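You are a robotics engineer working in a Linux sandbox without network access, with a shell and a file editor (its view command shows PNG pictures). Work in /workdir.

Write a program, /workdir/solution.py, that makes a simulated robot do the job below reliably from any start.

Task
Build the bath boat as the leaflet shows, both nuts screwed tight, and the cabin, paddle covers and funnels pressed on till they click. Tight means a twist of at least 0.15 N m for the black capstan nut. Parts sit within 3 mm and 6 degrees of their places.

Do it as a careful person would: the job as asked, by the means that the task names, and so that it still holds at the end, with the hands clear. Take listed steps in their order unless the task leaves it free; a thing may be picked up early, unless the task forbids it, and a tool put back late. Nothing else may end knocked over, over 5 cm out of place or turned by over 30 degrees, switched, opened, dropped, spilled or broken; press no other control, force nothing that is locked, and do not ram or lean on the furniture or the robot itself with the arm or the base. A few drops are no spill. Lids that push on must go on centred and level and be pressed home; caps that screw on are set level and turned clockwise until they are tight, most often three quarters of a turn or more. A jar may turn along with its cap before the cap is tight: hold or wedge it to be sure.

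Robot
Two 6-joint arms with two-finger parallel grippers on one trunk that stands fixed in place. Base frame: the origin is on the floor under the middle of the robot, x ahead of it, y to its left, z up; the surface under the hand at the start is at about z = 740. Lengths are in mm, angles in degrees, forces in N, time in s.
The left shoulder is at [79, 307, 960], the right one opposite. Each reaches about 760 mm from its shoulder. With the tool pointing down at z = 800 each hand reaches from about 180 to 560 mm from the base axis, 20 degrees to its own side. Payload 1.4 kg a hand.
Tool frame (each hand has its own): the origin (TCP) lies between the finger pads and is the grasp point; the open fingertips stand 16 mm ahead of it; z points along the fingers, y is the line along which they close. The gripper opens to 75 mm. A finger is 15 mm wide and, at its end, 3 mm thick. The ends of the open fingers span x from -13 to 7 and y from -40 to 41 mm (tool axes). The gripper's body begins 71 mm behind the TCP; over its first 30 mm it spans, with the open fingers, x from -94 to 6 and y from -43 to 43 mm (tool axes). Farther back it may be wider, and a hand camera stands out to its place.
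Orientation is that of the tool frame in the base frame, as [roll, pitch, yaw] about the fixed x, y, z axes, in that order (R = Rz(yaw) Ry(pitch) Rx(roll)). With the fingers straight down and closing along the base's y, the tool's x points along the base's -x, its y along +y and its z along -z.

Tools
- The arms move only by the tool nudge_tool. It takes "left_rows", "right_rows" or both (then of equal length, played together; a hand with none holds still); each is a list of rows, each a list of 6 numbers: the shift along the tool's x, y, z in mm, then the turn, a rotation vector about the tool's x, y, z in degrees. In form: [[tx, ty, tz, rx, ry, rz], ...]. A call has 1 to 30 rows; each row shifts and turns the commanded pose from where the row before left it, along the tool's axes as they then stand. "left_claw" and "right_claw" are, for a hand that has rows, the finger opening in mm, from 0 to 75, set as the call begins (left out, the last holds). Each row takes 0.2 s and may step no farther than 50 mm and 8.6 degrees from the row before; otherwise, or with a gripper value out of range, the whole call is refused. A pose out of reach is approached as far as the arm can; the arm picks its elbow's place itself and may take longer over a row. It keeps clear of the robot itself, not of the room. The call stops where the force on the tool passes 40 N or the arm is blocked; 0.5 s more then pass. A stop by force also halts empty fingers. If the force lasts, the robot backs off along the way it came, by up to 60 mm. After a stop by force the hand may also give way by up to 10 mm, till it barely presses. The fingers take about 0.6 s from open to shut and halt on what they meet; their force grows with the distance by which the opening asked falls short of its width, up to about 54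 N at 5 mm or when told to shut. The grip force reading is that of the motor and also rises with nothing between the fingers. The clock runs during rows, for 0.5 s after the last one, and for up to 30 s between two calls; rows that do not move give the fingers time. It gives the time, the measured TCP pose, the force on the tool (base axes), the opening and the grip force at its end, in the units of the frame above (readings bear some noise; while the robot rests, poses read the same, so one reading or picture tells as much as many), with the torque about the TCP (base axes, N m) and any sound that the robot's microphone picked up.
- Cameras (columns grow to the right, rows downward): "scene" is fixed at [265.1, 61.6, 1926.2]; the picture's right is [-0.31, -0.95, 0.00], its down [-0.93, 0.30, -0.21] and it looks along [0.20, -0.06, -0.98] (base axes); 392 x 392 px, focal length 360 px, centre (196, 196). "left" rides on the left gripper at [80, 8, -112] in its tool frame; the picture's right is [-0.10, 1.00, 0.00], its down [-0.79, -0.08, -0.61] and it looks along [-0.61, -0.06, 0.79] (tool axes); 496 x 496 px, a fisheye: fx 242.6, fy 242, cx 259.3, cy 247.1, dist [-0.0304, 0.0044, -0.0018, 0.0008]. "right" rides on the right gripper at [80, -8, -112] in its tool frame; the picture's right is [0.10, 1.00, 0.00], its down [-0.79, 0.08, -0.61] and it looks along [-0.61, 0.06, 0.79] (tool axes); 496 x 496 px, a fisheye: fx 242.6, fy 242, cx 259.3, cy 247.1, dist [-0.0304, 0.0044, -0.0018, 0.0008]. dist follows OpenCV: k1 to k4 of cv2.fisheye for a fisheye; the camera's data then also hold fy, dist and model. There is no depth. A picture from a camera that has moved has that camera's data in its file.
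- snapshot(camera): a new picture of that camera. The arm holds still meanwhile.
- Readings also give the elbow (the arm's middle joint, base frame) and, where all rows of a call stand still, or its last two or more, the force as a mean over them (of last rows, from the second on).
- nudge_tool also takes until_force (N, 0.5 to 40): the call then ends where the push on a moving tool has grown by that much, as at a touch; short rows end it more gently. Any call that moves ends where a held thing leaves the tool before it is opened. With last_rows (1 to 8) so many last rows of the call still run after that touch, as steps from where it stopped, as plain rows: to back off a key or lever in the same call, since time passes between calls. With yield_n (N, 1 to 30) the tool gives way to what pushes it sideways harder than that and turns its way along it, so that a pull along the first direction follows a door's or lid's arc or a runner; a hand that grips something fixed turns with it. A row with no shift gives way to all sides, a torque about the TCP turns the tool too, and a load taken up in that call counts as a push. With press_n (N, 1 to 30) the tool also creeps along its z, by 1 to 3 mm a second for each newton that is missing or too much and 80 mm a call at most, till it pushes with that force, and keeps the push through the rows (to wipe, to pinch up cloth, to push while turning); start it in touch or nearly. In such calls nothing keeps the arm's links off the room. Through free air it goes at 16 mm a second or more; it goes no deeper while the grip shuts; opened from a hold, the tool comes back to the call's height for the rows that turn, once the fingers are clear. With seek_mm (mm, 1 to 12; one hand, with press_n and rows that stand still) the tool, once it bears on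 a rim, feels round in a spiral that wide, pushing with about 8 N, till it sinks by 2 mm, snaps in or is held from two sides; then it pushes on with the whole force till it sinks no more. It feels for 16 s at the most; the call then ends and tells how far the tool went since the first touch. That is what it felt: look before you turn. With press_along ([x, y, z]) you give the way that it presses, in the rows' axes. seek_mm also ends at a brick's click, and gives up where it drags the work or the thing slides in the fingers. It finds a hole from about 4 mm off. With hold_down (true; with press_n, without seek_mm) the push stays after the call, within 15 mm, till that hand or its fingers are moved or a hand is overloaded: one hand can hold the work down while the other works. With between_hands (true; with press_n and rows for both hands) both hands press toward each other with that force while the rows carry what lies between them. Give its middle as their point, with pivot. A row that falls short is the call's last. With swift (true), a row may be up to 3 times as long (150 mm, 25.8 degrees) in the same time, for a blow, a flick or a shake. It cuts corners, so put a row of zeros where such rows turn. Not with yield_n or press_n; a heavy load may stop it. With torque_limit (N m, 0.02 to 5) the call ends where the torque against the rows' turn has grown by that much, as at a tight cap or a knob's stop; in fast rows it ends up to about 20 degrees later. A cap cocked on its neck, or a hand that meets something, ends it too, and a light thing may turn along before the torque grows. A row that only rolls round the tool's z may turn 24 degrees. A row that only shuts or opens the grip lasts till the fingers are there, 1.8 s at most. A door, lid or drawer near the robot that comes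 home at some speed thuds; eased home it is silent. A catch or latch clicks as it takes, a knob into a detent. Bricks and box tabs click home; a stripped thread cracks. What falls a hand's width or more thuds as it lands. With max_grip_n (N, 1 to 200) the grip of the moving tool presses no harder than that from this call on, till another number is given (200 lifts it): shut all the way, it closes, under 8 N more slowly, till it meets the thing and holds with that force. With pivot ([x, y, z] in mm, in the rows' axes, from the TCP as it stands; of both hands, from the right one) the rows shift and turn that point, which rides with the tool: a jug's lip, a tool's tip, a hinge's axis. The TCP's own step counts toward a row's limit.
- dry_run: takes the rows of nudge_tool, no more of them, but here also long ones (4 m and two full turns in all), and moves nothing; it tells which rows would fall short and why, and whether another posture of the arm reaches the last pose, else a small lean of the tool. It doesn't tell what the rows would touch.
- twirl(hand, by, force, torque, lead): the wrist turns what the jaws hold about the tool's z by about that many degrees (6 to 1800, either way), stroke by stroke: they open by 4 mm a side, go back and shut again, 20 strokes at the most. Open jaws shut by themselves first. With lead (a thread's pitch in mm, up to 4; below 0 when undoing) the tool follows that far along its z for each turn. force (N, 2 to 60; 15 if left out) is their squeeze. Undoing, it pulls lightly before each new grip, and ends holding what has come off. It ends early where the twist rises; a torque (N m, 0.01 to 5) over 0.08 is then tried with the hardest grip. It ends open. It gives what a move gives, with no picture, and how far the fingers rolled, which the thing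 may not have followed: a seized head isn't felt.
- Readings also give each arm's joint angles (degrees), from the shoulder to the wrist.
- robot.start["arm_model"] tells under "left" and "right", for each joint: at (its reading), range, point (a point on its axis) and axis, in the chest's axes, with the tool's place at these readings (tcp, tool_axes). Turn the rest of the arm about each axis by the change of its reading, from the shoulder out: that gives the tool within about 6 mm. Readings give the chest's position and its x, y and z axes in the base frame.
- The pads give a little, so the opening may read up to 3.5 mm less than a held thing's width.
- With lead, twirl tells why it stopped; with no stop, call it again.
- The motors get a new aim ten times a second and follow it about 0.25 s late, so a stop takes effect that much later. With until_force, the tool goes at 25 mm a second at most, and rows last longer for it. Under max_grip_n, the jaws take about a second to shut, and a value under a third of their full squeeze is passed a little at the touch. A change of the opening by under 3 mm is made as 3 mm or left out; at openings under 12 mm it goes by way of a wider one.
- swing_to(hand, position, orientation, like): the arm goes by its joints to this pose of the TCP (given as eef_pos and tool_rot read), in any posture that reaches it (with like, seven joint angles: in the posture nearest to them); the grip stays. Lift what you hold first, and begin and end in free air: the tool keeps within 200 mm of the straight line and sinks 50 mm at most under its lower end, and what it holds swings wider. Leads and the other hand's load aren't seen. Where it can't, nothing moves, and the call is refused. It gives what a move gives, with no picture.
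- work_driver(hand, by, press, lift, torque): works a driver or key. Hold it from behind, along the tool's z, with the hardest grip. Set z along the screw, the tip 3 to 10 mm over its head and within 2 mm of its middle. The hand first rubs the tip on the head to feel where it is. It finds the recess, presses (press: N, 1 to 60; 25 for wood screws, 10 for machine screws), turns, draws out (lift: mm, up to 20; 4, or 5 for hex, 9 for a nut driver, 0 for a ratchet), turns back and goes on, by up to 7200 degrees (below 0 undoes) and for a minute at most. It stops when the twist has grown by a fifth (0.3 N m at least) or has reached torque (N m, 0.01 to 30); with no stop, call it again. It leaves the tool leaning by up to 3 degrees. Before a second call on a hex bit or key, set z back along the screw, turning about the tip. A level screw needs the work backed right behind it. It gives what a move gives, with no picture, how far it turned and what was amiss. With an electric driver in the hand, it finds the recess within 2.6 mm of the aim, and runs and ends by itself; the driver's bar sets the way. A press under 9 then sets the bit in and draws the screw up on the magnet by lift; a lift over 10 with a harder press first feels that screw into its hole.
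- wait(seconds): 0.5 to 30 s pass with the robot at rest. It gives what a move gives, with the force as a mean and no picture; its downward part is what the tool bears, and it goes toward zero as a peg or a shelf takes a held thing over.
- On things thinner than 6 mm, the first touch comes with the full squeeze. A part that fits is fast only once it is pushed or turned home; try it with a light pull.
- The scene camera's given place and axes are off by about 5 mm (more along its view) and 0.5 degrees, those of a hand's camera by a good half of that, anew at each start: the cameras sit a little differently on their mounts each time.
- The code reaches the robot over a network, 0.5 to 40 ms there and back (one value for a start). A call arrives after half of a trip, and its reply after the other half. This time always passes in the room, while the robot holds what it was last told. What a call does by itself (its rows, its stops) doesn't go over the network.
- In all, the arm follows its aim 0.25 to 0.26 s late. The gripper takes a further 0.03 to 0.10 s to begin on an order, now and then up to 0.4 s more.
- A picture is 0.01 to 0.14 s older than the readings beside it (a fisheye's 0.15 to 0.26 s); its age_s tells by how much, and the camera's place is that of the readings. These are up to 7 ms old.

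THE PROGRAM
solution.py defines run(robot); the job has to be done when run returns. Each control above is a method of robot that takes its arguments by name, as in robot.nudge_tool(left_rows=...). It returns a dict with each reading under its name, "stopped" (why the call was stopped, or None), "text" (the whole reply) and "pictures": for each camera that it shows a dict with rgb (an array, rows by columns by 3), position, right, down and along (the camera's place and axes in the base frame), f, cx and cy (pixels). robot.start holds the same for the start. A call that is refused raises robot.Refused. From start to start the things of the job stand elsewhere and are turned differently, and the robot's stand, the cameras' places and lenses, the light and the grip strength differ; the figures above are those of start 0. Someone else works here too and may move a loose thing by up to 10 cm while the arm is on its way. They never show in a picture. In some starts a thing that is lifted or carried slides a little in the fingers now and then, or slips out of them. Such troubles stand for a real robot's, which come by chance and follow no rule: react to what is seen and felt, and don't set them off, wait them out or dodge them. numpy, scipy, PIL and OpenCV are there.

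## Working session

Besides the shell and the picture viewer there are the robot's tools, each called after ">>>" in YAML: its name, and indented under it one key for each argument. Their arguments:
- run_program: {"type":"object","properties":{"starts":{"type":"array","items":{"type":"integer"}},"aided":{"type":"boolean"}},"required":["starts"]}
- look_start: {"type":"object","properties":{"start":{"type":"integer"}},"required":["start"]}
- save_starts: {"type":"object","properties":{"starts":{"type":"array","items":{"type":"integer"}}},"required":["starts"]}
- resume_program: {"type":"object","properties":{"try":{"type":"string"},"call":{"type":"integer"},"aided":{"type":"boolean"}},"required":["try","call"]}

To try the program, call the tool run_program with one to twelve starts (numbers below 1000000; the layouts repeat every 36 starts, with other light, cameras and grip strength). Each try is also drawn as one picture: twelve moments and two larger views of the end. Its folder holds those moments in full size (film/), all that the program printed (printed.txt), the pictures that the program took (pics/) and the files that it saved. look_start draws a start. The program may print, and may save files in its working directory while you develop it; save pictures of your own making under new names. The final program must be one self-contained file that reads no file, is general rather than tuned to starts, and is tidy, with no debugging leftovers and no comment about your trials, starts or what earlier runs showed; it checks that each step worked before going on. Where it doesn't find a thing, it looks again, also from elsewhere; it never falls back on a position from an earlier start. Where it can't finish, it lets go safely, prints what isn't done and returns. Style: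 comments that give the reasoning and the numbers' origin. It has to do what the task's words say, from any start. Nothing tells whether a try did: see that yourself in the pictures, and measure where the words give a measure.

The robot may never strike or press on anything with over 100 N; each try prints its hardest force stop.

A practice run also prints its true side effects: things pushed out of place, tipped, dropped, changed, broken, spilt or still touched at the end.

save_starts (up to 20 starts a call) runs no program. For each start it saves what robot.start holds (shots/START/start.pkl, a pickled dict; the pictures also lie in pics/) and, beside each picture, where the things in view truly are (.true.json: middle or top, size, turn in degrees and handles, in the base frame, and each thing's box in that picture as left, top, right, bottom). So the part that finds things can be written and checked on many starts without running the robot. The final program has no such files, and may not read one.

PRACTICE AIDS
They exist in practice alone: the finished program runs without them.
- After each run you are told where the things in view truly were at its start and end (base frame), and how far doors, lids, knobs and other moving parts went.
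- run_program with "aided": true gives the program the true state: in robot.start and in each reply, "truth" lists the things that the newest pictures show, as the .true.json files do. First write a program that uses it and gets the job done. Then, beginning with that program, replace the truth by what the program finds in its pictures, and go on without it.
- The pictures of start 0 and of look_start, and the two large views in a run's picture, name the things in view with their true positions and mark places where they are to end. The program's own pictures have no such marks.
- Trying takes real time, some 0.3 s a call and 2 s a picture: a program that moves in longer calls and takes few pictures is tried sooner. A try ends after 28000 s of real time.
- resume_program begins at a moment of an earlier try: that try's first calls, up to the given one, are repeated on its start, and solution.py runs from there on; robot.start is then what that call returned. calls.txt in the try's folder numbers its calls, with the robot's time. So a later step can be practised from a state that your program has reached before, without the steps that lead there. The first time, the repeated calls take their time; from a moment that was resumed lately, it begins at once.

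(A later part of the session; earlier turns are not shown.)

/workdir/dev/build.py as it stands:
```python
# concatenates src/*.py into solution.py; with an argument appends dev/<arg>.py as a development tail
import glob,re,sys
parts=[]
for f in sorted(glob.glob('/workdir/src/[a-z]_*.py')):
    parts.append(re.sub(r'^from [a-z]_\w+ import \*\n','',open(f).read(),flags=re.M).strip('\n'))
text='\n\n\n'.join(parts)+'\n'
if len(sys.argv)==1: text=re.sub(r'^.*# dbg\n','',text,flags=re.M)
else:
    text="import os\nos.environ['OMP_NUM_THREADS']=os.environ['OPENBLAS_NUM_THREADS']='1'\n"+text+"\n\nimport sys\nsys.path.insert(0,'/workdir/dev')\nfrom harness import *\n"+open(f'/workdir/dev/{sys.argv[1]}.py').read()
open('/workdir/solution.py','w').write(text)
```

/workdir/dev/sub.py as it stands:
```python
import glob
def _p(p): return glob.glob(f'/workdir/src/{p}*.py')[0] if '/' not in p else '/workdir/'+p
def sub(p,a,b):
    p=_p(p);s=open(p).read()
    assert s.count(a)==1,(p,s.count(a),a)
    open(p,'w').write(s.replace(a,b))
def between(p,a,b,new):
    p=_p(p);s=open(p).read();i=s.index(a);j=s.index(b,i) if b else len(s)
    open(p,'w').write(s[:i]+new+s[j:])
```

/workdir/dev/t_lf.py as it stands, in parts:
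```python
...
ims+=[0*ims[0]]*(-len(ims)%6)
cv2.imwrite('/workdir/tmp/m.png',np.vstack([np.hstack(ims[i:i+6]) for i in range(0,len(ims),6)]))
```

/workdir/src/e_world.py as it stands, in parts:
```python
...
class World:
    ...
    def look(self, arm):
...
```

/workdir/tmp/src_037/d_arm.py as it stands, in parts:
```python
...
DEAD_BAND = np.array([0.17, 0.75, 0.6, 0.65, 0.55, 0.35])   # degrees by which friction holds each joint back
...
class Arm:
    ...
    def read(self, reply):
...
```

>>> resume_program:
  try: "037_start88"
  call: 998
  aided: true

```text
start 88: the program ran to its end; ended at 2200 s after 115 calls; force stops 0; side effects: none; picture: runs/042_start88/film.png
truly, at the start (base frame, mm): blue boat hull middle [514.0, 126.0, 770.0], turned 101.0 degrees; steel ballast bar middle [433.0, 82.0, 750.0], turned 165.0 degrees; orange paddle wheels middle [674.0, -136.0, 774.0], turned -80.0 degrees; yellow rudder middle [634.0, -249.0, 749.0], turned -113.0 degrees; brown boat deck middle [627.0, 147.0, 751.0], turned -79.0 degrees; teal cabin roof middle [613.0, 445.0, 748.0], turned 34.0 degrees; cream wheelhouse middle [503.0, -113.0, 754.0], turned -147.0 degrees; life ring middle [377.0, 324.0, 745.0], turned 24.0 degrees; black capstan nut middle [347.0, 104.0, 749.0], turned -35.0 degrees; black capstan nut middle [338.0, -7.0, 749.0], turned 55.0 degrees; red paddle cover middle [383.0, 500.0, 749.0], turned -22.0 degrees; green paddle cover middle [303.0, 448.0, 749.0], turned -172.0 degrees; white boat cabin middle [505.0, -357.0, 760.0], turned 165.0 degrees; yellow boat funnel middle [701.0, -26.0, 751.0], turned 48.0 degrees; yellow boat funnel middle [616.0, -63.0, 751.0], turned -48.0 degrees
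truly, at the end (base frame, mm): blue boat hull middle [401.0, -61.0, 770.0], turned 122.0 degrees; orange paddle wheels middle [396.0, -56.0, 771.0], turned -58.0 degrees; yellow rudder middle [480.0, -187.0, 769.0], turned 122.0 degrees; brown boat deck middle [392.0, -47.0, 791.0], turned 122.0 degrees; teal cabin roof middle [395.0, -52.0, 828.0], turned 122.0 degrees; cream wheelhouse middle [378.0, -26.0, 839.0], turned 123.0 degrees; white mast middle [333.0, 48.0, 825.0], turned 28.0 degrees; life ring middle [459.0, -156.0, 791.0], turned 70.0 degrees; black capstan nut middle [353.0, 16.0, 795.0], turned 31.0 degrees; black capstan nut middle [438.0, -120.0, 795.0], turned 176.0 degrees; red paddle cover middle [363.0, -77.0, 795.0], turned 122.0 degrees; green paddle cover middle [432.0, -34.0, 795.0], turned 121.0 degrees; white boat cabin middle [395.0, -52.0, 812.0], turned 122.0 degrees; yellow boat funnel middle [396.0, -54.0, 846.0], turned 129.0 degrees; yellow boat funnel middle [411.0, -78.0, 846.0], turned -48.0 degrees
16:1112 17:1113
failed []
```

```bash
cd /workdir; grep -v " see " runs/042_start88/log.txt | cut -c1-170 | head -60
```

```text
resumed /workdir/runs/037_start88/state15.pkl
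== 16 mast call 998
 pick life ring right at [ 463. -156.] lean 1 w 35 skew 0 cost 0.7 call 998
  held: span 33.8 pinch [ 0.9 -0.1 10.5] planned [ 0.  0. 11.] turned [-0.1  0.3  0. ]
  DISPLACED life ring
 pick mast right at [ 716. -211.] lean 50 w 16 skew 0 cost 6.9 call 1018
  held: span 14.8 pinch [-2.9  0.1  7.3] planned [0. 0. 8.] turned [ 0.   0.9 -0. ]
 insert mast lean 51 call 1029
   vantage 80 [143. 370.] 0.83 191 130
   aside [-0.  0.  0.] [-1.  1.  1. -1. -1. -1.]
   hover [0. 0.] [ 0.3 -0.9  2.1] [-0.   0.1 -0. ] [-0.4  0.2  0.6]
   down [ 0.2  0.1 -5.4] [-0.1  0.3  0.9]
   home [0.7 0.5 2. ] [-0.8 -0.4  2.6]
   home [0.6 1.2 2.7] [-0.2 -1.3  4.5]
   home [1.8 4.2 3.1] [-0.3 -2.2  6.5]
   home [4.  7.  3.1] [-0.6 -1.7  6.5]
   home [ 5.  10.1  4. ] [-1.1 -3.   9.2]
   there [-0.2 -1.7  1.3] [ 1.8 -0.9  2.5] [-0.3 -0.4  2. ]
   misfit 2 [-0.7  3.6  1.3  2.8  1.   0.1]
   misfit 3 [-0.5  2.8  1.4  2.4  0.9 -0.1]
   misfit 4 [0.1 0.7 1.3 0.3 0.2 0.8]
   misfit 1 [-0.1  0.2  3.5 -0.7 -0.4  0.4]
   misfit 2 [-0.9  1.2  1.4  0.2  0.8  0.3]
   misfit 1 [ 0.5 -0.3 -1.   0.6  0.1  0.1]
  SETBACK the life ring has been knocked off its place
 find life ring call 1073
   sightings life ring [(0.74, 528, -113, 744), (0.74, 528, -113, 744)]
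  found at [ 529. -113.  745.] up [0. 0. 1.] call 1078
 pick life ring right at [ 529. -113.] lean 10 w 35 skew 0 cost 2.1 call 1078
  held: span 33.5 pinch [-0.7 -0.2 13.8] planned [-0.   0.  13.5] turned [-0.2 -0.7  0.1]
 insert life ring lean 9 call 1088
   vantage 80 [ 69. 500.] 1.0 272 163
   aside [-0.  0.  0.] [ 1.  1.  1. -1.  1. -1.]
   hover [0. 0.] [-0.2 -1.   3.6] [ 0.6  0.4 -0.1] [0.  0.1 1.1]
   down [ 0.  -0.4 -5.4] [-0.1  0.1  0.7]
   home [-0.3 -0.5  1.3] [0.2 0.1 2.6]
   there [-0.1 -0.4  1.3] [ 1.8  0.6 -0.1] [0.2 0.1 2.6]
   misfit 2 [-0.1 -0.9  0.8  0.4  0.9 -0. ]
   misfit 1 [-0.   0.4 -0.7  1.2  0.1 -0.3]
   misfit 1 [ 0.6 -0.1 -0.8  0.9 -0.8 -0.1]
   misfit 1 [-0.  -0.2  1.4  0.1  0.3  0. ]
   misfit 1 [ 0.1  0.1  2.7 -0.4  0.1 -0. ]
  TRUE mast [-0.5 -0.1  0. ] yaw -94.0 tilt 0 hull [401.0, -61.0, 770.0] 122.0
   cpu 16
== 17 end call 1112
   cpu 0
```

```bash
cd /workdir && cat src/i_hands.py
```

```text
from h_plan import *

# ------------------------------------------------------------------ handling

SQUEEZE = 30   # N: holds the heaviest part ten times over, and is harmless to hard plastic
PITCH = 1.25   # of the posts' M8 thread
TIGHT = 0.27   # N m: the 0.15 asked for, and more than the joints' friction can add to the reading


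class Hands:
    """Takes, lays down and fits parts, aiming by the hand's own camera."""

    def __init__(self, world, table, boat):
        self.world, self.table, self.boat = world, table, boat
        self.watcher = None   # the idle arm, while its camera is on the work
        self.untried = {}     # for each slot, how little each aim has been tried

    def use(self, arm, aim=None):
        """Only one arm works at a time; the other waits, raised, on its own side."""
        for other in sorted(self.world.arms, key=lambda other: other is not self.watcher):
            other.aimed = None
            if (other is not arm or other is self.watcher) and np.abs(other.q - other.parked).max() > 5:
                travel(other, self.table.relief(), other.pose_at(other.parked))
        self.watcher = None
        if arm:
            arm.aimed = aim

    def clicked(self):
        """Whether a click was heard since the last part was brought to the boat."""
        return any(arm.clicks for arm in self.world.arms)

    # ---- looking

    def see(self, arm, *things, unsettled=None):
        """Take a picture and fit these things in it, in this order. Returns the fits of those that were found."""
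        world, found = self.world, {}
        picture = world.look(arm)
        for thing in things:
            if thing.holder is arm:
                world.jostle([thing], 0.2, 0.3)
                upsets = [world.sliding([thing], 3, 6), world.sliding([thing], 6, 25)]
            elif thing.holder:
                upsets = [world.sliding([thing], 3, 6)]
            elif thing is unsettled:
                upsets = [world.spread(thing, [4, 4, 6, 8, 8, 6])]
            elif thing not in self.boat:
                upsets = [world.sliding([thing], 8, 10), world.spread(thing, [5, 5, 5, 12, 12, 8])]
            else:
                upsets = [] if set(found) & set(self.boat) else [world.sliding(self.boat, 8, 4)]
            fit = world.observe(picture, thing, 0.56, upsets)
            if fit:
                found[thing] = fit
        return found

    def landmarks(self, base):
        """The big parts of the boat, and the base; the deck first, as it hides most of the hull."""
        return sorted((thing for thing in self.boat if thing is base or thing.name in ('hull', 'deck', 'roof')),
                      key=lambda thing: thing.name != 'deck')

    def sees_boat(self, arm, base):
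        """Look at the held part and the boat, with both cameras if they are there. Whether enough of the boat showed."""
        held = [arm.held] * bool(arm.held)
        fits = list(self.see(arm, *held, *self.landmarks(base)).items())
        if self.watcher:
            fits += self.see(self.watcher, *self.landmarks(base), *held).items()
        return sum(fit.length for thing, fit in fits if thing in self.boat) > 100

    def check_boat(self, arm, base):
        if not self.sees_boat(arm, base):
            self.landmarks(None)[0].lost = True
            raise Setback('the boat is not where it was')

    def approach(self, arm, T, base, claw=None, poses=()):
        """Go to a pose over the boat, and make sure where the boat is. Given the poses to come, the other camera joins in."""
        world, relief = self.world, self.table.relief()
        travel(arm, relief, T, claw)
        world.jostle(self.boat, 2, 0.7)
        if poses:
            world.jostle([arm.held], 1.5, 1)
            path = vantage(world, relief, arm, base, poses)
            if path is not None:
                self.watcher = world.other(arm)
                self.watcher.follow(path, 75)
        self.check_boat(arm, base)

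    # ---- taking and laying down

    def close_in(self, arm, thing, tool, claw):
        """Come near a thing on the table, looking at it from two distances. tool gives the pose for a distance."""
        self.use(arm, tool(0))
        travel(arm, self.table.relief(), tool(BACK_OFF), claw)
        depth = apply(thing.T, thing.shape.corners)[:, 2].max() - apply(tool(0), (0, 0, 16))[2]
        world, scores = self.world, np.zeros(2)
        for back in (BACK_OFF, np.clip(depth + 4, 18, 32)):
            arm.settle(tool(back), back / 5, turn_tolerance=3)
            world.jostle([thing], 1.5, 1.5)
            if not self.see(arm, thing):
                thing.lost = True
                raise Setback(f'the {thing.name} is not where it was')
            if thing.name in ('cabin', 'roof'):   # from afar, these look the same end for end
                scores += [try_pose(world, world.newest, thing, thing.T @ turn(z=angle)).score for angle in (0, 180)]
                print('   ends', scores * 100)   # dbg
        if scores[1] > scores[0] + 0.04:
            thing.T = thing.T @ turn(z=180)
            raise Setback(f'the {thing.name} lies the other way round')

    def pick(self, thing, hold):
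        arm, world = hold.arm, self.world

        def tool(back):
            middle = apply(thing.T, hold.middle)
            return shift(*middle) @ turn(z=hold.skew) @ shift(*-middle) @ thing.T @ hold.pose @ shift(z=-back)
        self.close_in(arm, thing, tool, hold.opening)
        arm.settle(tool(0), 1.2, turn_tolerance=1.5, tries=3)
        if arm.force[2] > 5 and (arm.pose() - tool(0))[2, 3] > 4:
            world.jostle([thing], 3, 3)
            raise Setback(f'a finger has come down on top of the {thing.name}')
        T = inv(arm.pose()) @ thing.T
        arm.grip(0, max_grip_n=SQUEEZE)
        askew = 2.4 * (arm.opening - hold.width - 2)   # degrees, for a rod between pads 12 mm wide
        if arm.opening < max(hold.width - 5, 1.5) or askew > abs(hold.skew):
            world.jostle([thing], 4, 8)
            thing.lost = arm.opening < 1.5
            raise Setback(f'the fingers missed the {thing.name}')
        # The fingers centre the pinch between them and, unless it jams, turn it square to themselves.
        middle = apply(T, hold.middle)
        closing = T[:3, :3] @ hold.pose[:3, 1]
        square = frame(rot(unit(np.cross(closing, [0, 1, 0])) * (angle_between(closing, [0, 1, 0]) - max(askew, 0))))
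        pinch = middle * [1, 0, 1]
        world.place(thing, shift(*pinch) @ square @ shift(*-middle) @ T, [1.5, 0.5, 1, 1, 1.5, 1.5], arm, pinch)
        arm.held, arm.pinch, arm.span, arm.planned = thing, pinch, arm.opening, hold
        arm.step_to(raised(arm.pose(), 35), learn=False, speed=0.2)
        self.see(arm, thing)

    def let_go(self, arm):
        """Book the held thing as standing where it is now."""
        thing, arm.held = arm.held, None
        self.world.place(thing, thing.pose(), LYING)

    def release(self, arm):
        """Open by 5 mm a side, which no part has anything in the way of, and back off along the fingers."""
        self.let_go(arm)
        arm.grip(arm.opening + 10)
        arm.step_to(arm.pose() @ shift(z=-BACK_OFF), learn=False, speed=0.25)
        arm.swing(arm.command)

    def put_down(self, thing, T):
        arm, relief = thing.holder, self.table.relief()
        self.use(arm, T @ inv(thing.T))
        travel(arm, relief, raised(arm.aimed, 20))
        self.see(arm, thing)
        tool = T @ inv(thing.T)
        if np.isinf(hold_costs(arm, relief, raised(tool, 3)[None], arm.opening + 10)[0]):
            # It has turned in the fingers, and the hand has no room to follow: let it down on a corner.
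            tool = raised(arm.aimed, max(TABLE_Z - apply(arm.aimed @ thing.T, thing.shape.corners)[:, 2].min(), -2))
        arm.settle(raised(tool, 5), 2.5, turn_tolerance=2)
        arm.step_to(raised(tool, -2.5), learn=False, speed=0.1)
        self.release(arm)
        self.world.place(thing, laid_flat(thing, thing.T, thing.rests), LYING)
        thing.lost = not self.see(arm, thing)

    def drag(self, things, arm, touch, way):
        """Slide things along with 6 N on their top: the rubber fingertips grip far better than the table does."""
        first = things[0]
        if first in self.boat:
            self.use(arm, first.T @ touch)
            self.approach(arm, raised(arm.aimed, 30), None, 40)
        else:
            self.close_in(arm, first, lambda back: first.T @ touch @ shift(z=-back), 40)
        arm.grip(0)
        arm.settle(first.T @ touch, 1.5, tries=2)
        arm.push(arm.command, 6)
        arm.sweep(shift(*way) @ arm.pose(), force=6)
        for thing in things:
            thing.T = shift(*way) @ thing.T
        arm.step_to(raised(arm.pose(), 45), learn=False, speed=0.25)

    # ---- fitting

    def insert(self, thing, slot, base, symmetry):
        """Slide a held part onto its place.

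        The parts have about 0.6 mm of play, and the arm lands as far off from stroke to stroke.
        So it tries with a light touch till the part sinks; rubbing or pressing would drag the boat.
        """
        arm, world = thing.holder, self.world

        def seat():
            return base.T @ slot.T @ symmetry

        def tool(height):
            return raised(seat(), height) @ inv(thing.T)

        def offset():   # under load, the arm bends and reads too low
            return thing.pose()[:3, 3] - seat()[:3, 3] + 0.4 * max(arm.force[2], 0) * UP

        def look():
            self.sees_boat(arm, base)
            if np.linalg.norm(twist_to(held, thing.T)[3:]) > 10:
                raise Setback(f'the {thing.name} has turned in the fingers')

        def slide_home():
            """Whether the part goes all the way, rather than tipping or slipping in the fingers."""
            for _ in range(5):
                if offset()[2] > slot.rest + 1.5 and arm.force[2] < 7:
                    arm.go_on(min(offset()[2] - slot.rest + 2, 14), 0)
                    print('   home', offset(), arm.force)   # dbg
            if arm.force[2] > 4:   # or the hand would spring down as it lets go
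                arm.swing(arm.q)
            world.jostle(self.boat, 1, 0.4)
            world.jostle([thing], 1, 2)
            self.sees_boat(arm, base)
            print('   there', offset(), twist_to(seat(), thing.pose())[3:], arm.force)   # dbg
            return (self.clicked() or offset()[2] - slot.rest < min(0.5 * (slot.depth - slot.rest), 6)
                    and np.linalg.norm(offset()[:2]) < 3 and np.linalg.norm(twist_to(seat(), thing.pose())[3:5]) < 7)
        self.use(arm, tool(0))
        held, arm.clicks, world.other(arm).clicks = thing.T, 0, 0
        # It comes from the side that is away from whatever stands next to its place: first high enough for
        # the other camera to see it over the hull's side, then low enough not to land on that neighbour.
        shifts = 5 * about(2, np.arange(0, 360, 15))[..., 0]
        heights = self.table.relief().over(load_points(arm, frame(None, shifts) @ tool(slot.depth + 8)), 6)
        aside = 8 * unit(shifts[heights > 0].sum(0).round())
        self.approach(arm, shift(*aside) @ tool(max(slot.depth + 18, 36)), base, None,
                      [tool(slot.depth), tool(0), tool(slot.depth + 30), tool(0) @ shift(z=-BACK_OFF)])
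        if aside.any():
            arm.step_to(shift(*aside) @ tool(slot.depth + 8), learn=False, speed=0.2)
        aims = np.mgrid[-3:3.1:0.25, -3:3.1:0.25].reshape(2, -1).T
        chance = (1 + (aims ** 2).sum(1) / 0.6) ** -2.0   # of the part being truly centred when it seems to be there
        # Misses before a setback count half: some of the error lies in the boat's place, and some in the grip.
        untried = self.untried[slot] = np.sqrt(self.untried.get(slot, np.ones(len(aims))))
        way = arm.way_down(tool(slot.depth + 3), aside / 2)
        print('   aside', aside, way)   # dbg
        lead = way * DEAD_BAND
        for attempt in range(20):
            aim = aims[np.argmax(chance * untried)]
            new = arm.come_down(shift(*aim) @ tool(slot.depth + 3), way, lead)
            if np.linalg.norm(arm.force) > 9:
                raise Setback(f'something is in the way of the {thing.name}')
            if np.linalg.norm(arm.force) < 3.5:
                lead = new if lead is None else lead + (new - lead) / min(attempt + 1, 3)
            look()
            print('   hover', aim, offset() - slot.depth * UP, twist_to(seat(), thing.pose())[3:], arm.force)   # dbg
            if offset()[2] > slot.depth - 2.3:
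                here, meant = (np.exp(-0.5 * ((aims - place) ** 2).sum(1) / 0.55 ** 2) for place in (offset()[:2], aim))
                if (chance * untried) @ (here - 0.15 * meant) < 0 or offset()[2] > slot.depth + 10:
                    continue
                untried *= 1 - 0.6 * here
                arm.go_on(offset()[2] - slot.depth + 5.5, way)
                print('   down', offset() - slot.depth * UP, arm.force)   # dbg
            if offset()[2] < slot.depth - 2.3:
                if slide_home():
                    arm.clashes = world.other(arm).clashes = 0
                    return
                arm.step_to(raised(arm.pose(), slot.depth + 8 - offset()[2]), learn=False, speed=0.15)
                look()
            world.jostle(self.boat, 0.3, 0.1)
        raise Setback(f'the {thing.name} does not go on')

    def screw(self, nut, slot, base):
        """Turn a nut down its post, stroke by stroke, till it is tight.

        The hand presses down meanwhile: unweighted, the boat would turn along at 0.06 N m.
        """
        world, seat = self.world, base.T @ slot.T
        gap = np.clip(nut.T[2, 3] - seat[2, 3], slot.rest / 2, slot.rest)   # its height is hard to see, black as it is

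        def tool(yaw, height=0.0):   # the fingertips reach to 6 mm from the nut's underside
            return frame(about(2, yaw) @ DOWN, apply(base.T @ slot.T, (0, 0, gap + 22 + height)))
        # The longest stroke that an arm has room for, with 20 degrees to spare; it spans whole ribs of the nut.
        costs = np.array([hold_costs(arm, self.table.relief(nut), tool(np.arange(0, 360, 5)), 36) for arm in world.arms])
        costs = np.array([np.max([np.roll(costs, k, axis=1) for k in range(9 * ribs + 5)], axis=0) + 12 / ribs for ribs in (1, 2, 3, 4)])
        if np.isinf(costs.min()):
            raise OutOfReach(f'no hand stands upright over the {nut.name}')
        ribs, which, k = np.unravel_index(np.argmin(costs), costs.shape)
        arm, start, stroke = world.arms[which], 5 * k, 45 * (ribs + 1)
        print('   screw', arm.side, start, stroke, costs.min(), gap)   # dbg
        self.use(arm)
        self.approach(arm, tool(start, 36), base, 44)
        arm.settle(tool(start, 25), 2, tries=3)
        for count in range(3600 // stroke):
            arm.settle(tool(start), 1.5, tries=3)
            if arm.force[2] > 8:
                raise Setback(f'a finger has come down on top of the {nut.name}')
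            arm.follow([arm.command] * 2 + [arm.q + arm.spring(arm.q, 13)], claw=0, max_grip_n=SQUEEZE)
            if abs(arm.opening - 26) > 4:
                raise Setback(f'the fingers missed the {nut.name}')
            # No stroke is quite centred, so each walks the boat off a little; the next one brings it back.
            way = np.clip((seat - tool(0))[:3, 3], -7, 7) * [1, 1, 0] - PITCH * stroke / 360 * UP
            tight = count == 0 and gap <= slot.rest / 2 and self.tighten(arm)   # after a setback it may be down already
            try:
                if not tight:
                    arm.sweep(frame(tool(start - stroke), arm.pose()[:3, 3] + way), -stroke, 13, torque_limit=0.1)
            except Setback:
                tight = self.tighten(arm)
            turned = wrap(start - heading(-arm.pose()[:, 0]) - 100) + 100
            print('   stroke', round(turned), arm.force, arm.torque, arm.opening, arm.pose()[:3, 3] - tool(0)[:3, 3], way)   # dbg
            gap = 0 if tight else max(gap - PITCH * turned / 360, 0)
            world.tie(nut, base, raised(base.T @ slot.T, gap), [0.2] * 6)
            if tight:
                arm.grip(40)
                arm.step_to(raised(arm.pose(), 45), learn=False, speed=0.25)
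            else:
                arm.sweep(frame(tool(start), np.r_[arm.pose()[:2, 3], tool(0, 3)[2, 3]]), turned, claw=40)
            world.jostle(self.boat, 4, 3)
            self.check_boat(arm, base)
            if tight:
                return arm
        raise Setback(f'the {nut.name} does not get tight')

    def tighten(self, arm):
        """Wind on in small steps. The twist must show both in the reading and in how far the last joint trails."""
        arm.follow([arm.command, arm.q + arm.spring(arm.q, 15)], claw=0, max_grip_n=200)
        T, start = arm.pose(), arm.q - arm.joints_for(arm.pose())
        angle = twist = 0.0
        while twist <= TIGHT and angle < (9 if twist < 0.08 else 24):
            angle += 3 if twist < 0.17 else 1.5   # a tight nut takes up to 0.08 N m more with each degree
            q = start + arm.joints_for(twisted(T, np.r_[0, 0, 0, -angle * UP]))
            arm.follow([q + arm.spring(q, 15 + angle / 4)])
            twist = min(arm.torque[2], ((arm.command - arm.q - DEAD_BAND) * STIFFNESS)[5])
            print('   tighten', angle, round(twist, 2), arm.torque[2], arm.force)   # dbg
        arm.swing(arm.q)
        return twist > TIGHT

    def press(self, thing, spot):
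        """Press on a spot with shut fingertips, harder and harder, till it clicks."""
        relief, arms = self.table.relief(), self.world.arms
        T = np.array([self.table.touches(arm, apply(thing.T, spot), 30) for arm in arms])
        costs = np.array([hold_costs(arm, relief, raised(poses, 4), 0) for arm, poses in zip(arms, T)]) + 16 * (1 + T[..., 2, 2])
        if np.isinf(costs.min()):
            raise OutOfReach(f'no hand gets at the {thing.name}')
        which, k = np.unravel_index(np.argmin(costs), costs.shape)
        arm, offset = arms[which], T[which, k, :3, 3] - apply(thing.T, spot)

        def tool(height):
            return frame(T[which, k], apply(thing.T, spot) + offset + height * UP)
        self.use(arm, tool(0))
        self.approach(arm, tool(25), thing, 40)
        arm.grip(0)
        way = arm.way_down(tool(3), 4 * unit(apply(thing.T, spot) - apply(self.boat[0].T, (-10, 0, 0))) * ('cover' in thing.name))
        lead = arm.come_down(tool(3), way, way * DEAD_BAND)
        self.sees_boat(arm, thing)
        if np.linalg.norm(twist_to(arm.pose(), tool(3))[:2]) > 1.5:
            arm.come_down(tool(3), way, lead)
        arm.go_on(8, way)
        touch = arm.command
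        for force in (10, 18, 25, 31, 35):
            arm.push(touch, force)
            print('   pushed', arm.side, force, apply(arm.pose(), (0, 0, 16)) - apply(thing.T, spot), arm.force)   # dbg
            if self.clicked():
                break
        arm.push(touch, 0)
        arm.step_to(tool(45), learn=False, speed=0.25)
        arm.grip(50)
        if not self.clicked():
            raise Setback(f'the {thing.name} does not click')

    def regroup(self):
        """After a setback: note what didn't work, and get the hands clear, the watching one first."""
        for arm in sorted(self.world.arms, key=lambda arm: arm is not self.watcher):
            if arm.held and (arm.opening < 1.5 or 'left the tool' in str(arm.reply['stopped'])):
                arm.held.lost = True
                self.let_go(arm)
            if arm.aimed is not None:
                arm.failed.append(arm.aimed)
            if arm.held:
                arm.planned.failures += 1
            with suppress(Setback):
                if arm is self.watcher:
                    travel(arm, self.table.relief(), arm.pose_at(arm.parked))
                    self.watcher = None
                elif arm.pose()[2, 3] < TABLE_Z + 160:
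                    arm.swing(arm.q)
                    if not arm.held:
                        arm.grip(arm.opening + 12)
                    arm.follow(np.clip(arm.joints_for(raised(arm.pose() @ shift(z=-15), 20)[None]), LOWEST, HIGHEST), speed=0.2)
```

```bash
cd /workdir && ls runs/037_start88/film && cat > dev/lf.py <<'E'
# overlays first and last film frames of a batch: red = start, cyan = end
import sys,glob,cv2,numpy as np
T=[]
for d in sorted(glob.glob(f'/workdir/runs/{sys.argv[1]}_start*')):
    F=sorted(f for f in glob.glob(d+'/film/*.png') if f.split('/')[-1][:2].isdigit())
    F=[f for f in F if cv2.imread(f).shape==cv2.imread(F[0]).shape]
    a,b=[cv2.imread(f,0) for f in (F[0],F[-1])]
    im=cv2.resize(np.dstack([b,b,a]),(480,int(480*a.shape[0]/a.shape[1])),interpolation=cv2.INTER_AREA)
    cv2.putText(im,d.split('start')[-1],(5,20),0,0.7,(0,255,255),2);T.append(im)
while len(T)%4: T.append(T[0]*0)
cv2.imwrite('/workdir/tmp/m.png',np.vstack([np.hstack(T[i:i+4]) for i in range(0,len(T),4)]))
E
python3 dev/lf.py 037
```

```text
00_0s.png
01_50s.png
02_96s.png
03_195s.png
04_324s.png
05_498s.png
06_707s.png
07_978s.png
08_1207s.png
09_1492s.png
10_1750s.png
11_2053s.png
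```

View /workdir/tmp/m.png

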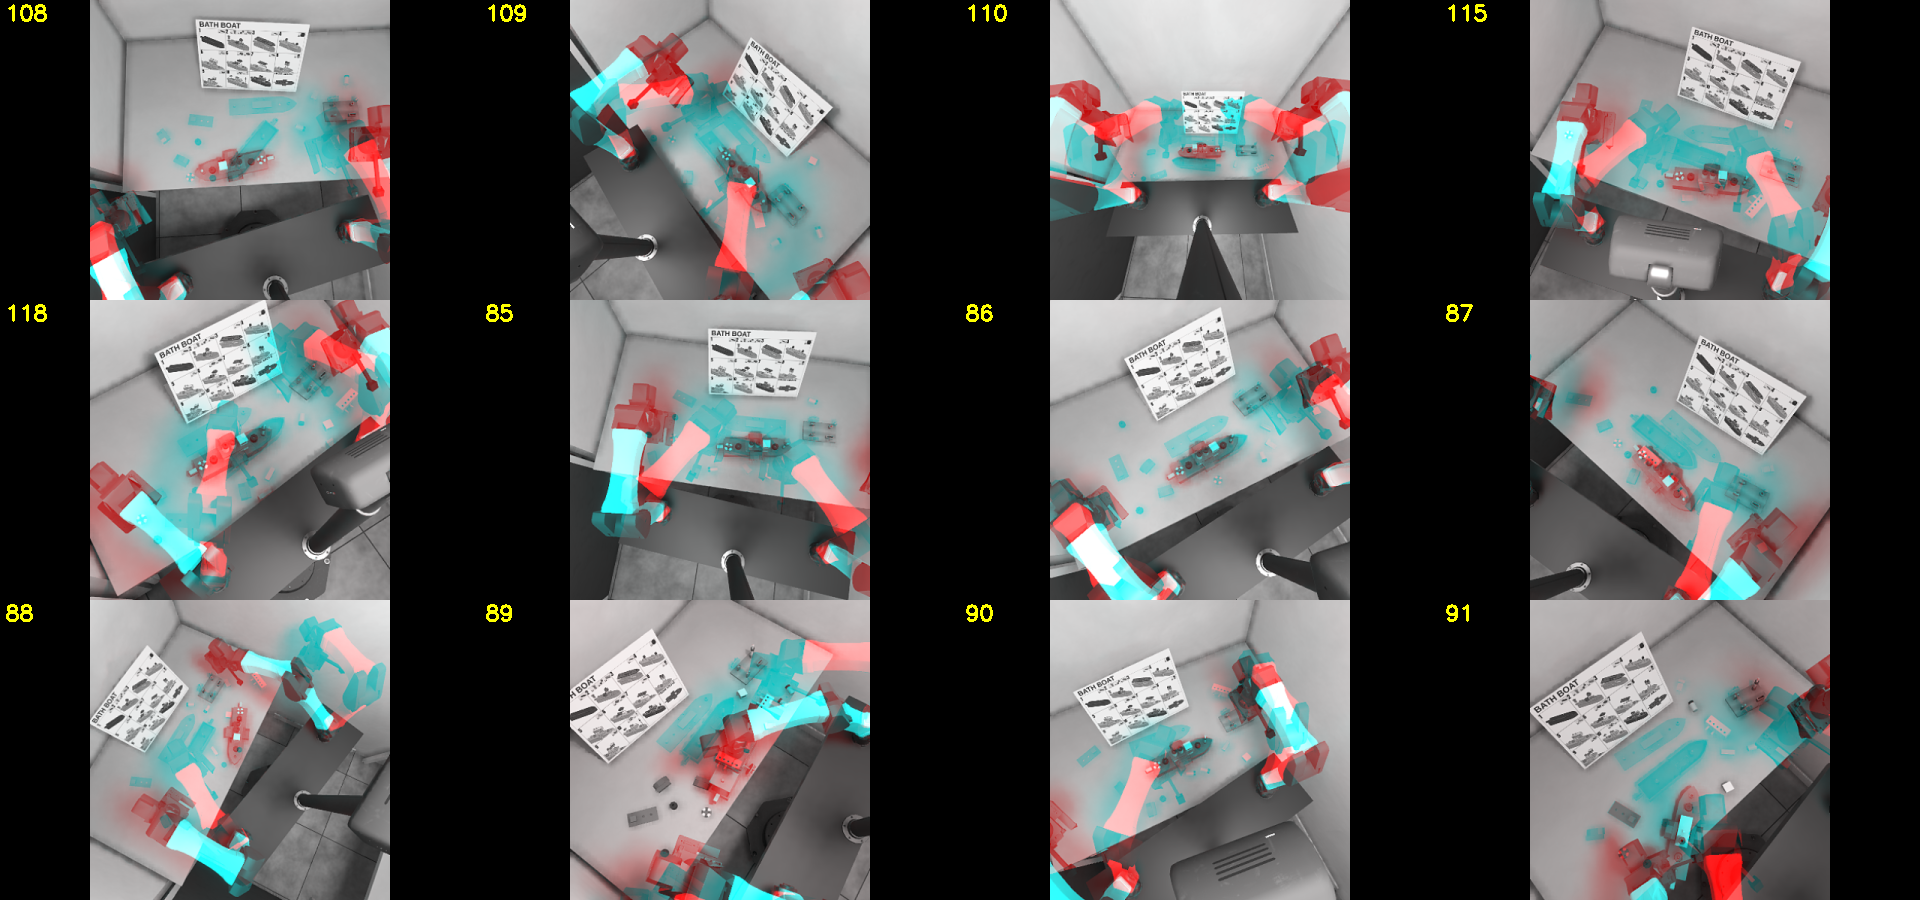

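```bash
cd /workdir/dev && python3 - <<'E'
from sub import sub
sub('i_hands',"""        lead = way * DEAD_BAND
        for attempt in range(20):
            aim =""","""        lead, jams = way * DEAD_BAND, 0
        for attempt in range(20):
            aim =""")
sub('i_hands',"""learn=False, speed=0.15)
                look()
""","""learn=False, speed=0.15)
                look()
                jams += 1
                if jams == 6:
                    break
""")
sub('j_job',"f'the {slot.part} has been knocked off its place'","f'something has displaced the {slot.part}'")
sub('j_job',"""                self.setbacks.append(setback)
                print('  SETBACK', setback)   # dbg
""","""                self.setbacks.append(setback)
""")
sub('j_job',"""   # dbg
        raise self.setbacks[-1]""","""   # dbg
            print(f'Setback: {self.setbacks[-1]}.')
        raise self.setbacks[-1]""")
E
cat sb lg; grep -l SETBACK *; cd ..; grep -h "^   there" runs/037_*/log.txt | wc -l; python3 - <<'E'
import glob,re,collections
C=collections.Counter()
for f in glob.glob('/workdir/runs/03[237]_*/log.txt'):
    for blk in re.split(r'\n insert ',open(f).read())[1:]:
        b=re.split(r'SETBACK|\n==',blk)[0];n=b.count('\n   there');ok='misfit' in b or 'TRUE' in b or 'pushed' in b
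        if n>2: C[(blk.split(' lean')[0],n,ok)]+=1
print(sorted(C.items()))
E
```

```text
#!/bin/bash
for d in /workdir/runs/$1_start*; do echo -n "${d##*start}: "; awk '/^==/{st=$2} /SETBACK/{sub(/ *SETBACK /,"");gsub(/the |ballast |does |; .*|stopped in row [0-9]+ /,"");print st" "$0}' $d/log.txt | uniq -c | awk '{n=$1;$1="";printf "%s%s;", (n>1?" "n"x":""), substr($0,1,60)}'; echo; done
#!/bin/bash
# lg RUN STEP [grep -v pattern]
awk -v s="$2" '/^== /{on=($2==s)} on' /workdir/runs/${1/_/_start}/log.txt | grep -Ev "${3:-ZZZ}" | sed -E 's/ +/ /g; s/\[ /[/g; s/ \]/]/g; s/([0-9])\.([] ])/\1\2/g' | cut -c1-${W:-110}
cg.py
e5.py
sb
171
[(('ballast bar', 3, False), 1), (('ballast bar', 3, True), 1), (('deck', 5, True), 1), (('second funnel', 4, True), 1)]grep: __pycache__: Is a directory
```

```bash
cd /workdir && sed -i 's#/SETBACK/{sub(/ \*SETBACK /,"")#/SETBACK|^Setback: /{sub(/ *SETBACK |Setback: /,"")#' dev/sb && cat dev/sb && echo 99 > dev/last && python3 dev/build.py tail_steps && rm -rf tmp/src_043 && cp -r src tmp/src_043
```

```text
#!/bin/bash
for d in /workdir/runs/$1_start*; do echo -n "${d##*start}: "; awk '/^==/{st=$2} /SETBACK|^Setback: /{sub(/ *SETBACK |Setback: /,"");gsub(/the |ballast |does |; .*|stopped in row [0-9]+ /,"");print st" "$0}' $d/log.txt | uniq -c | awk '{n=$1;$1="";printf "%s%s;", (n>1?" "n"x":""), substr($0,1,60)}'; echo; done
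```

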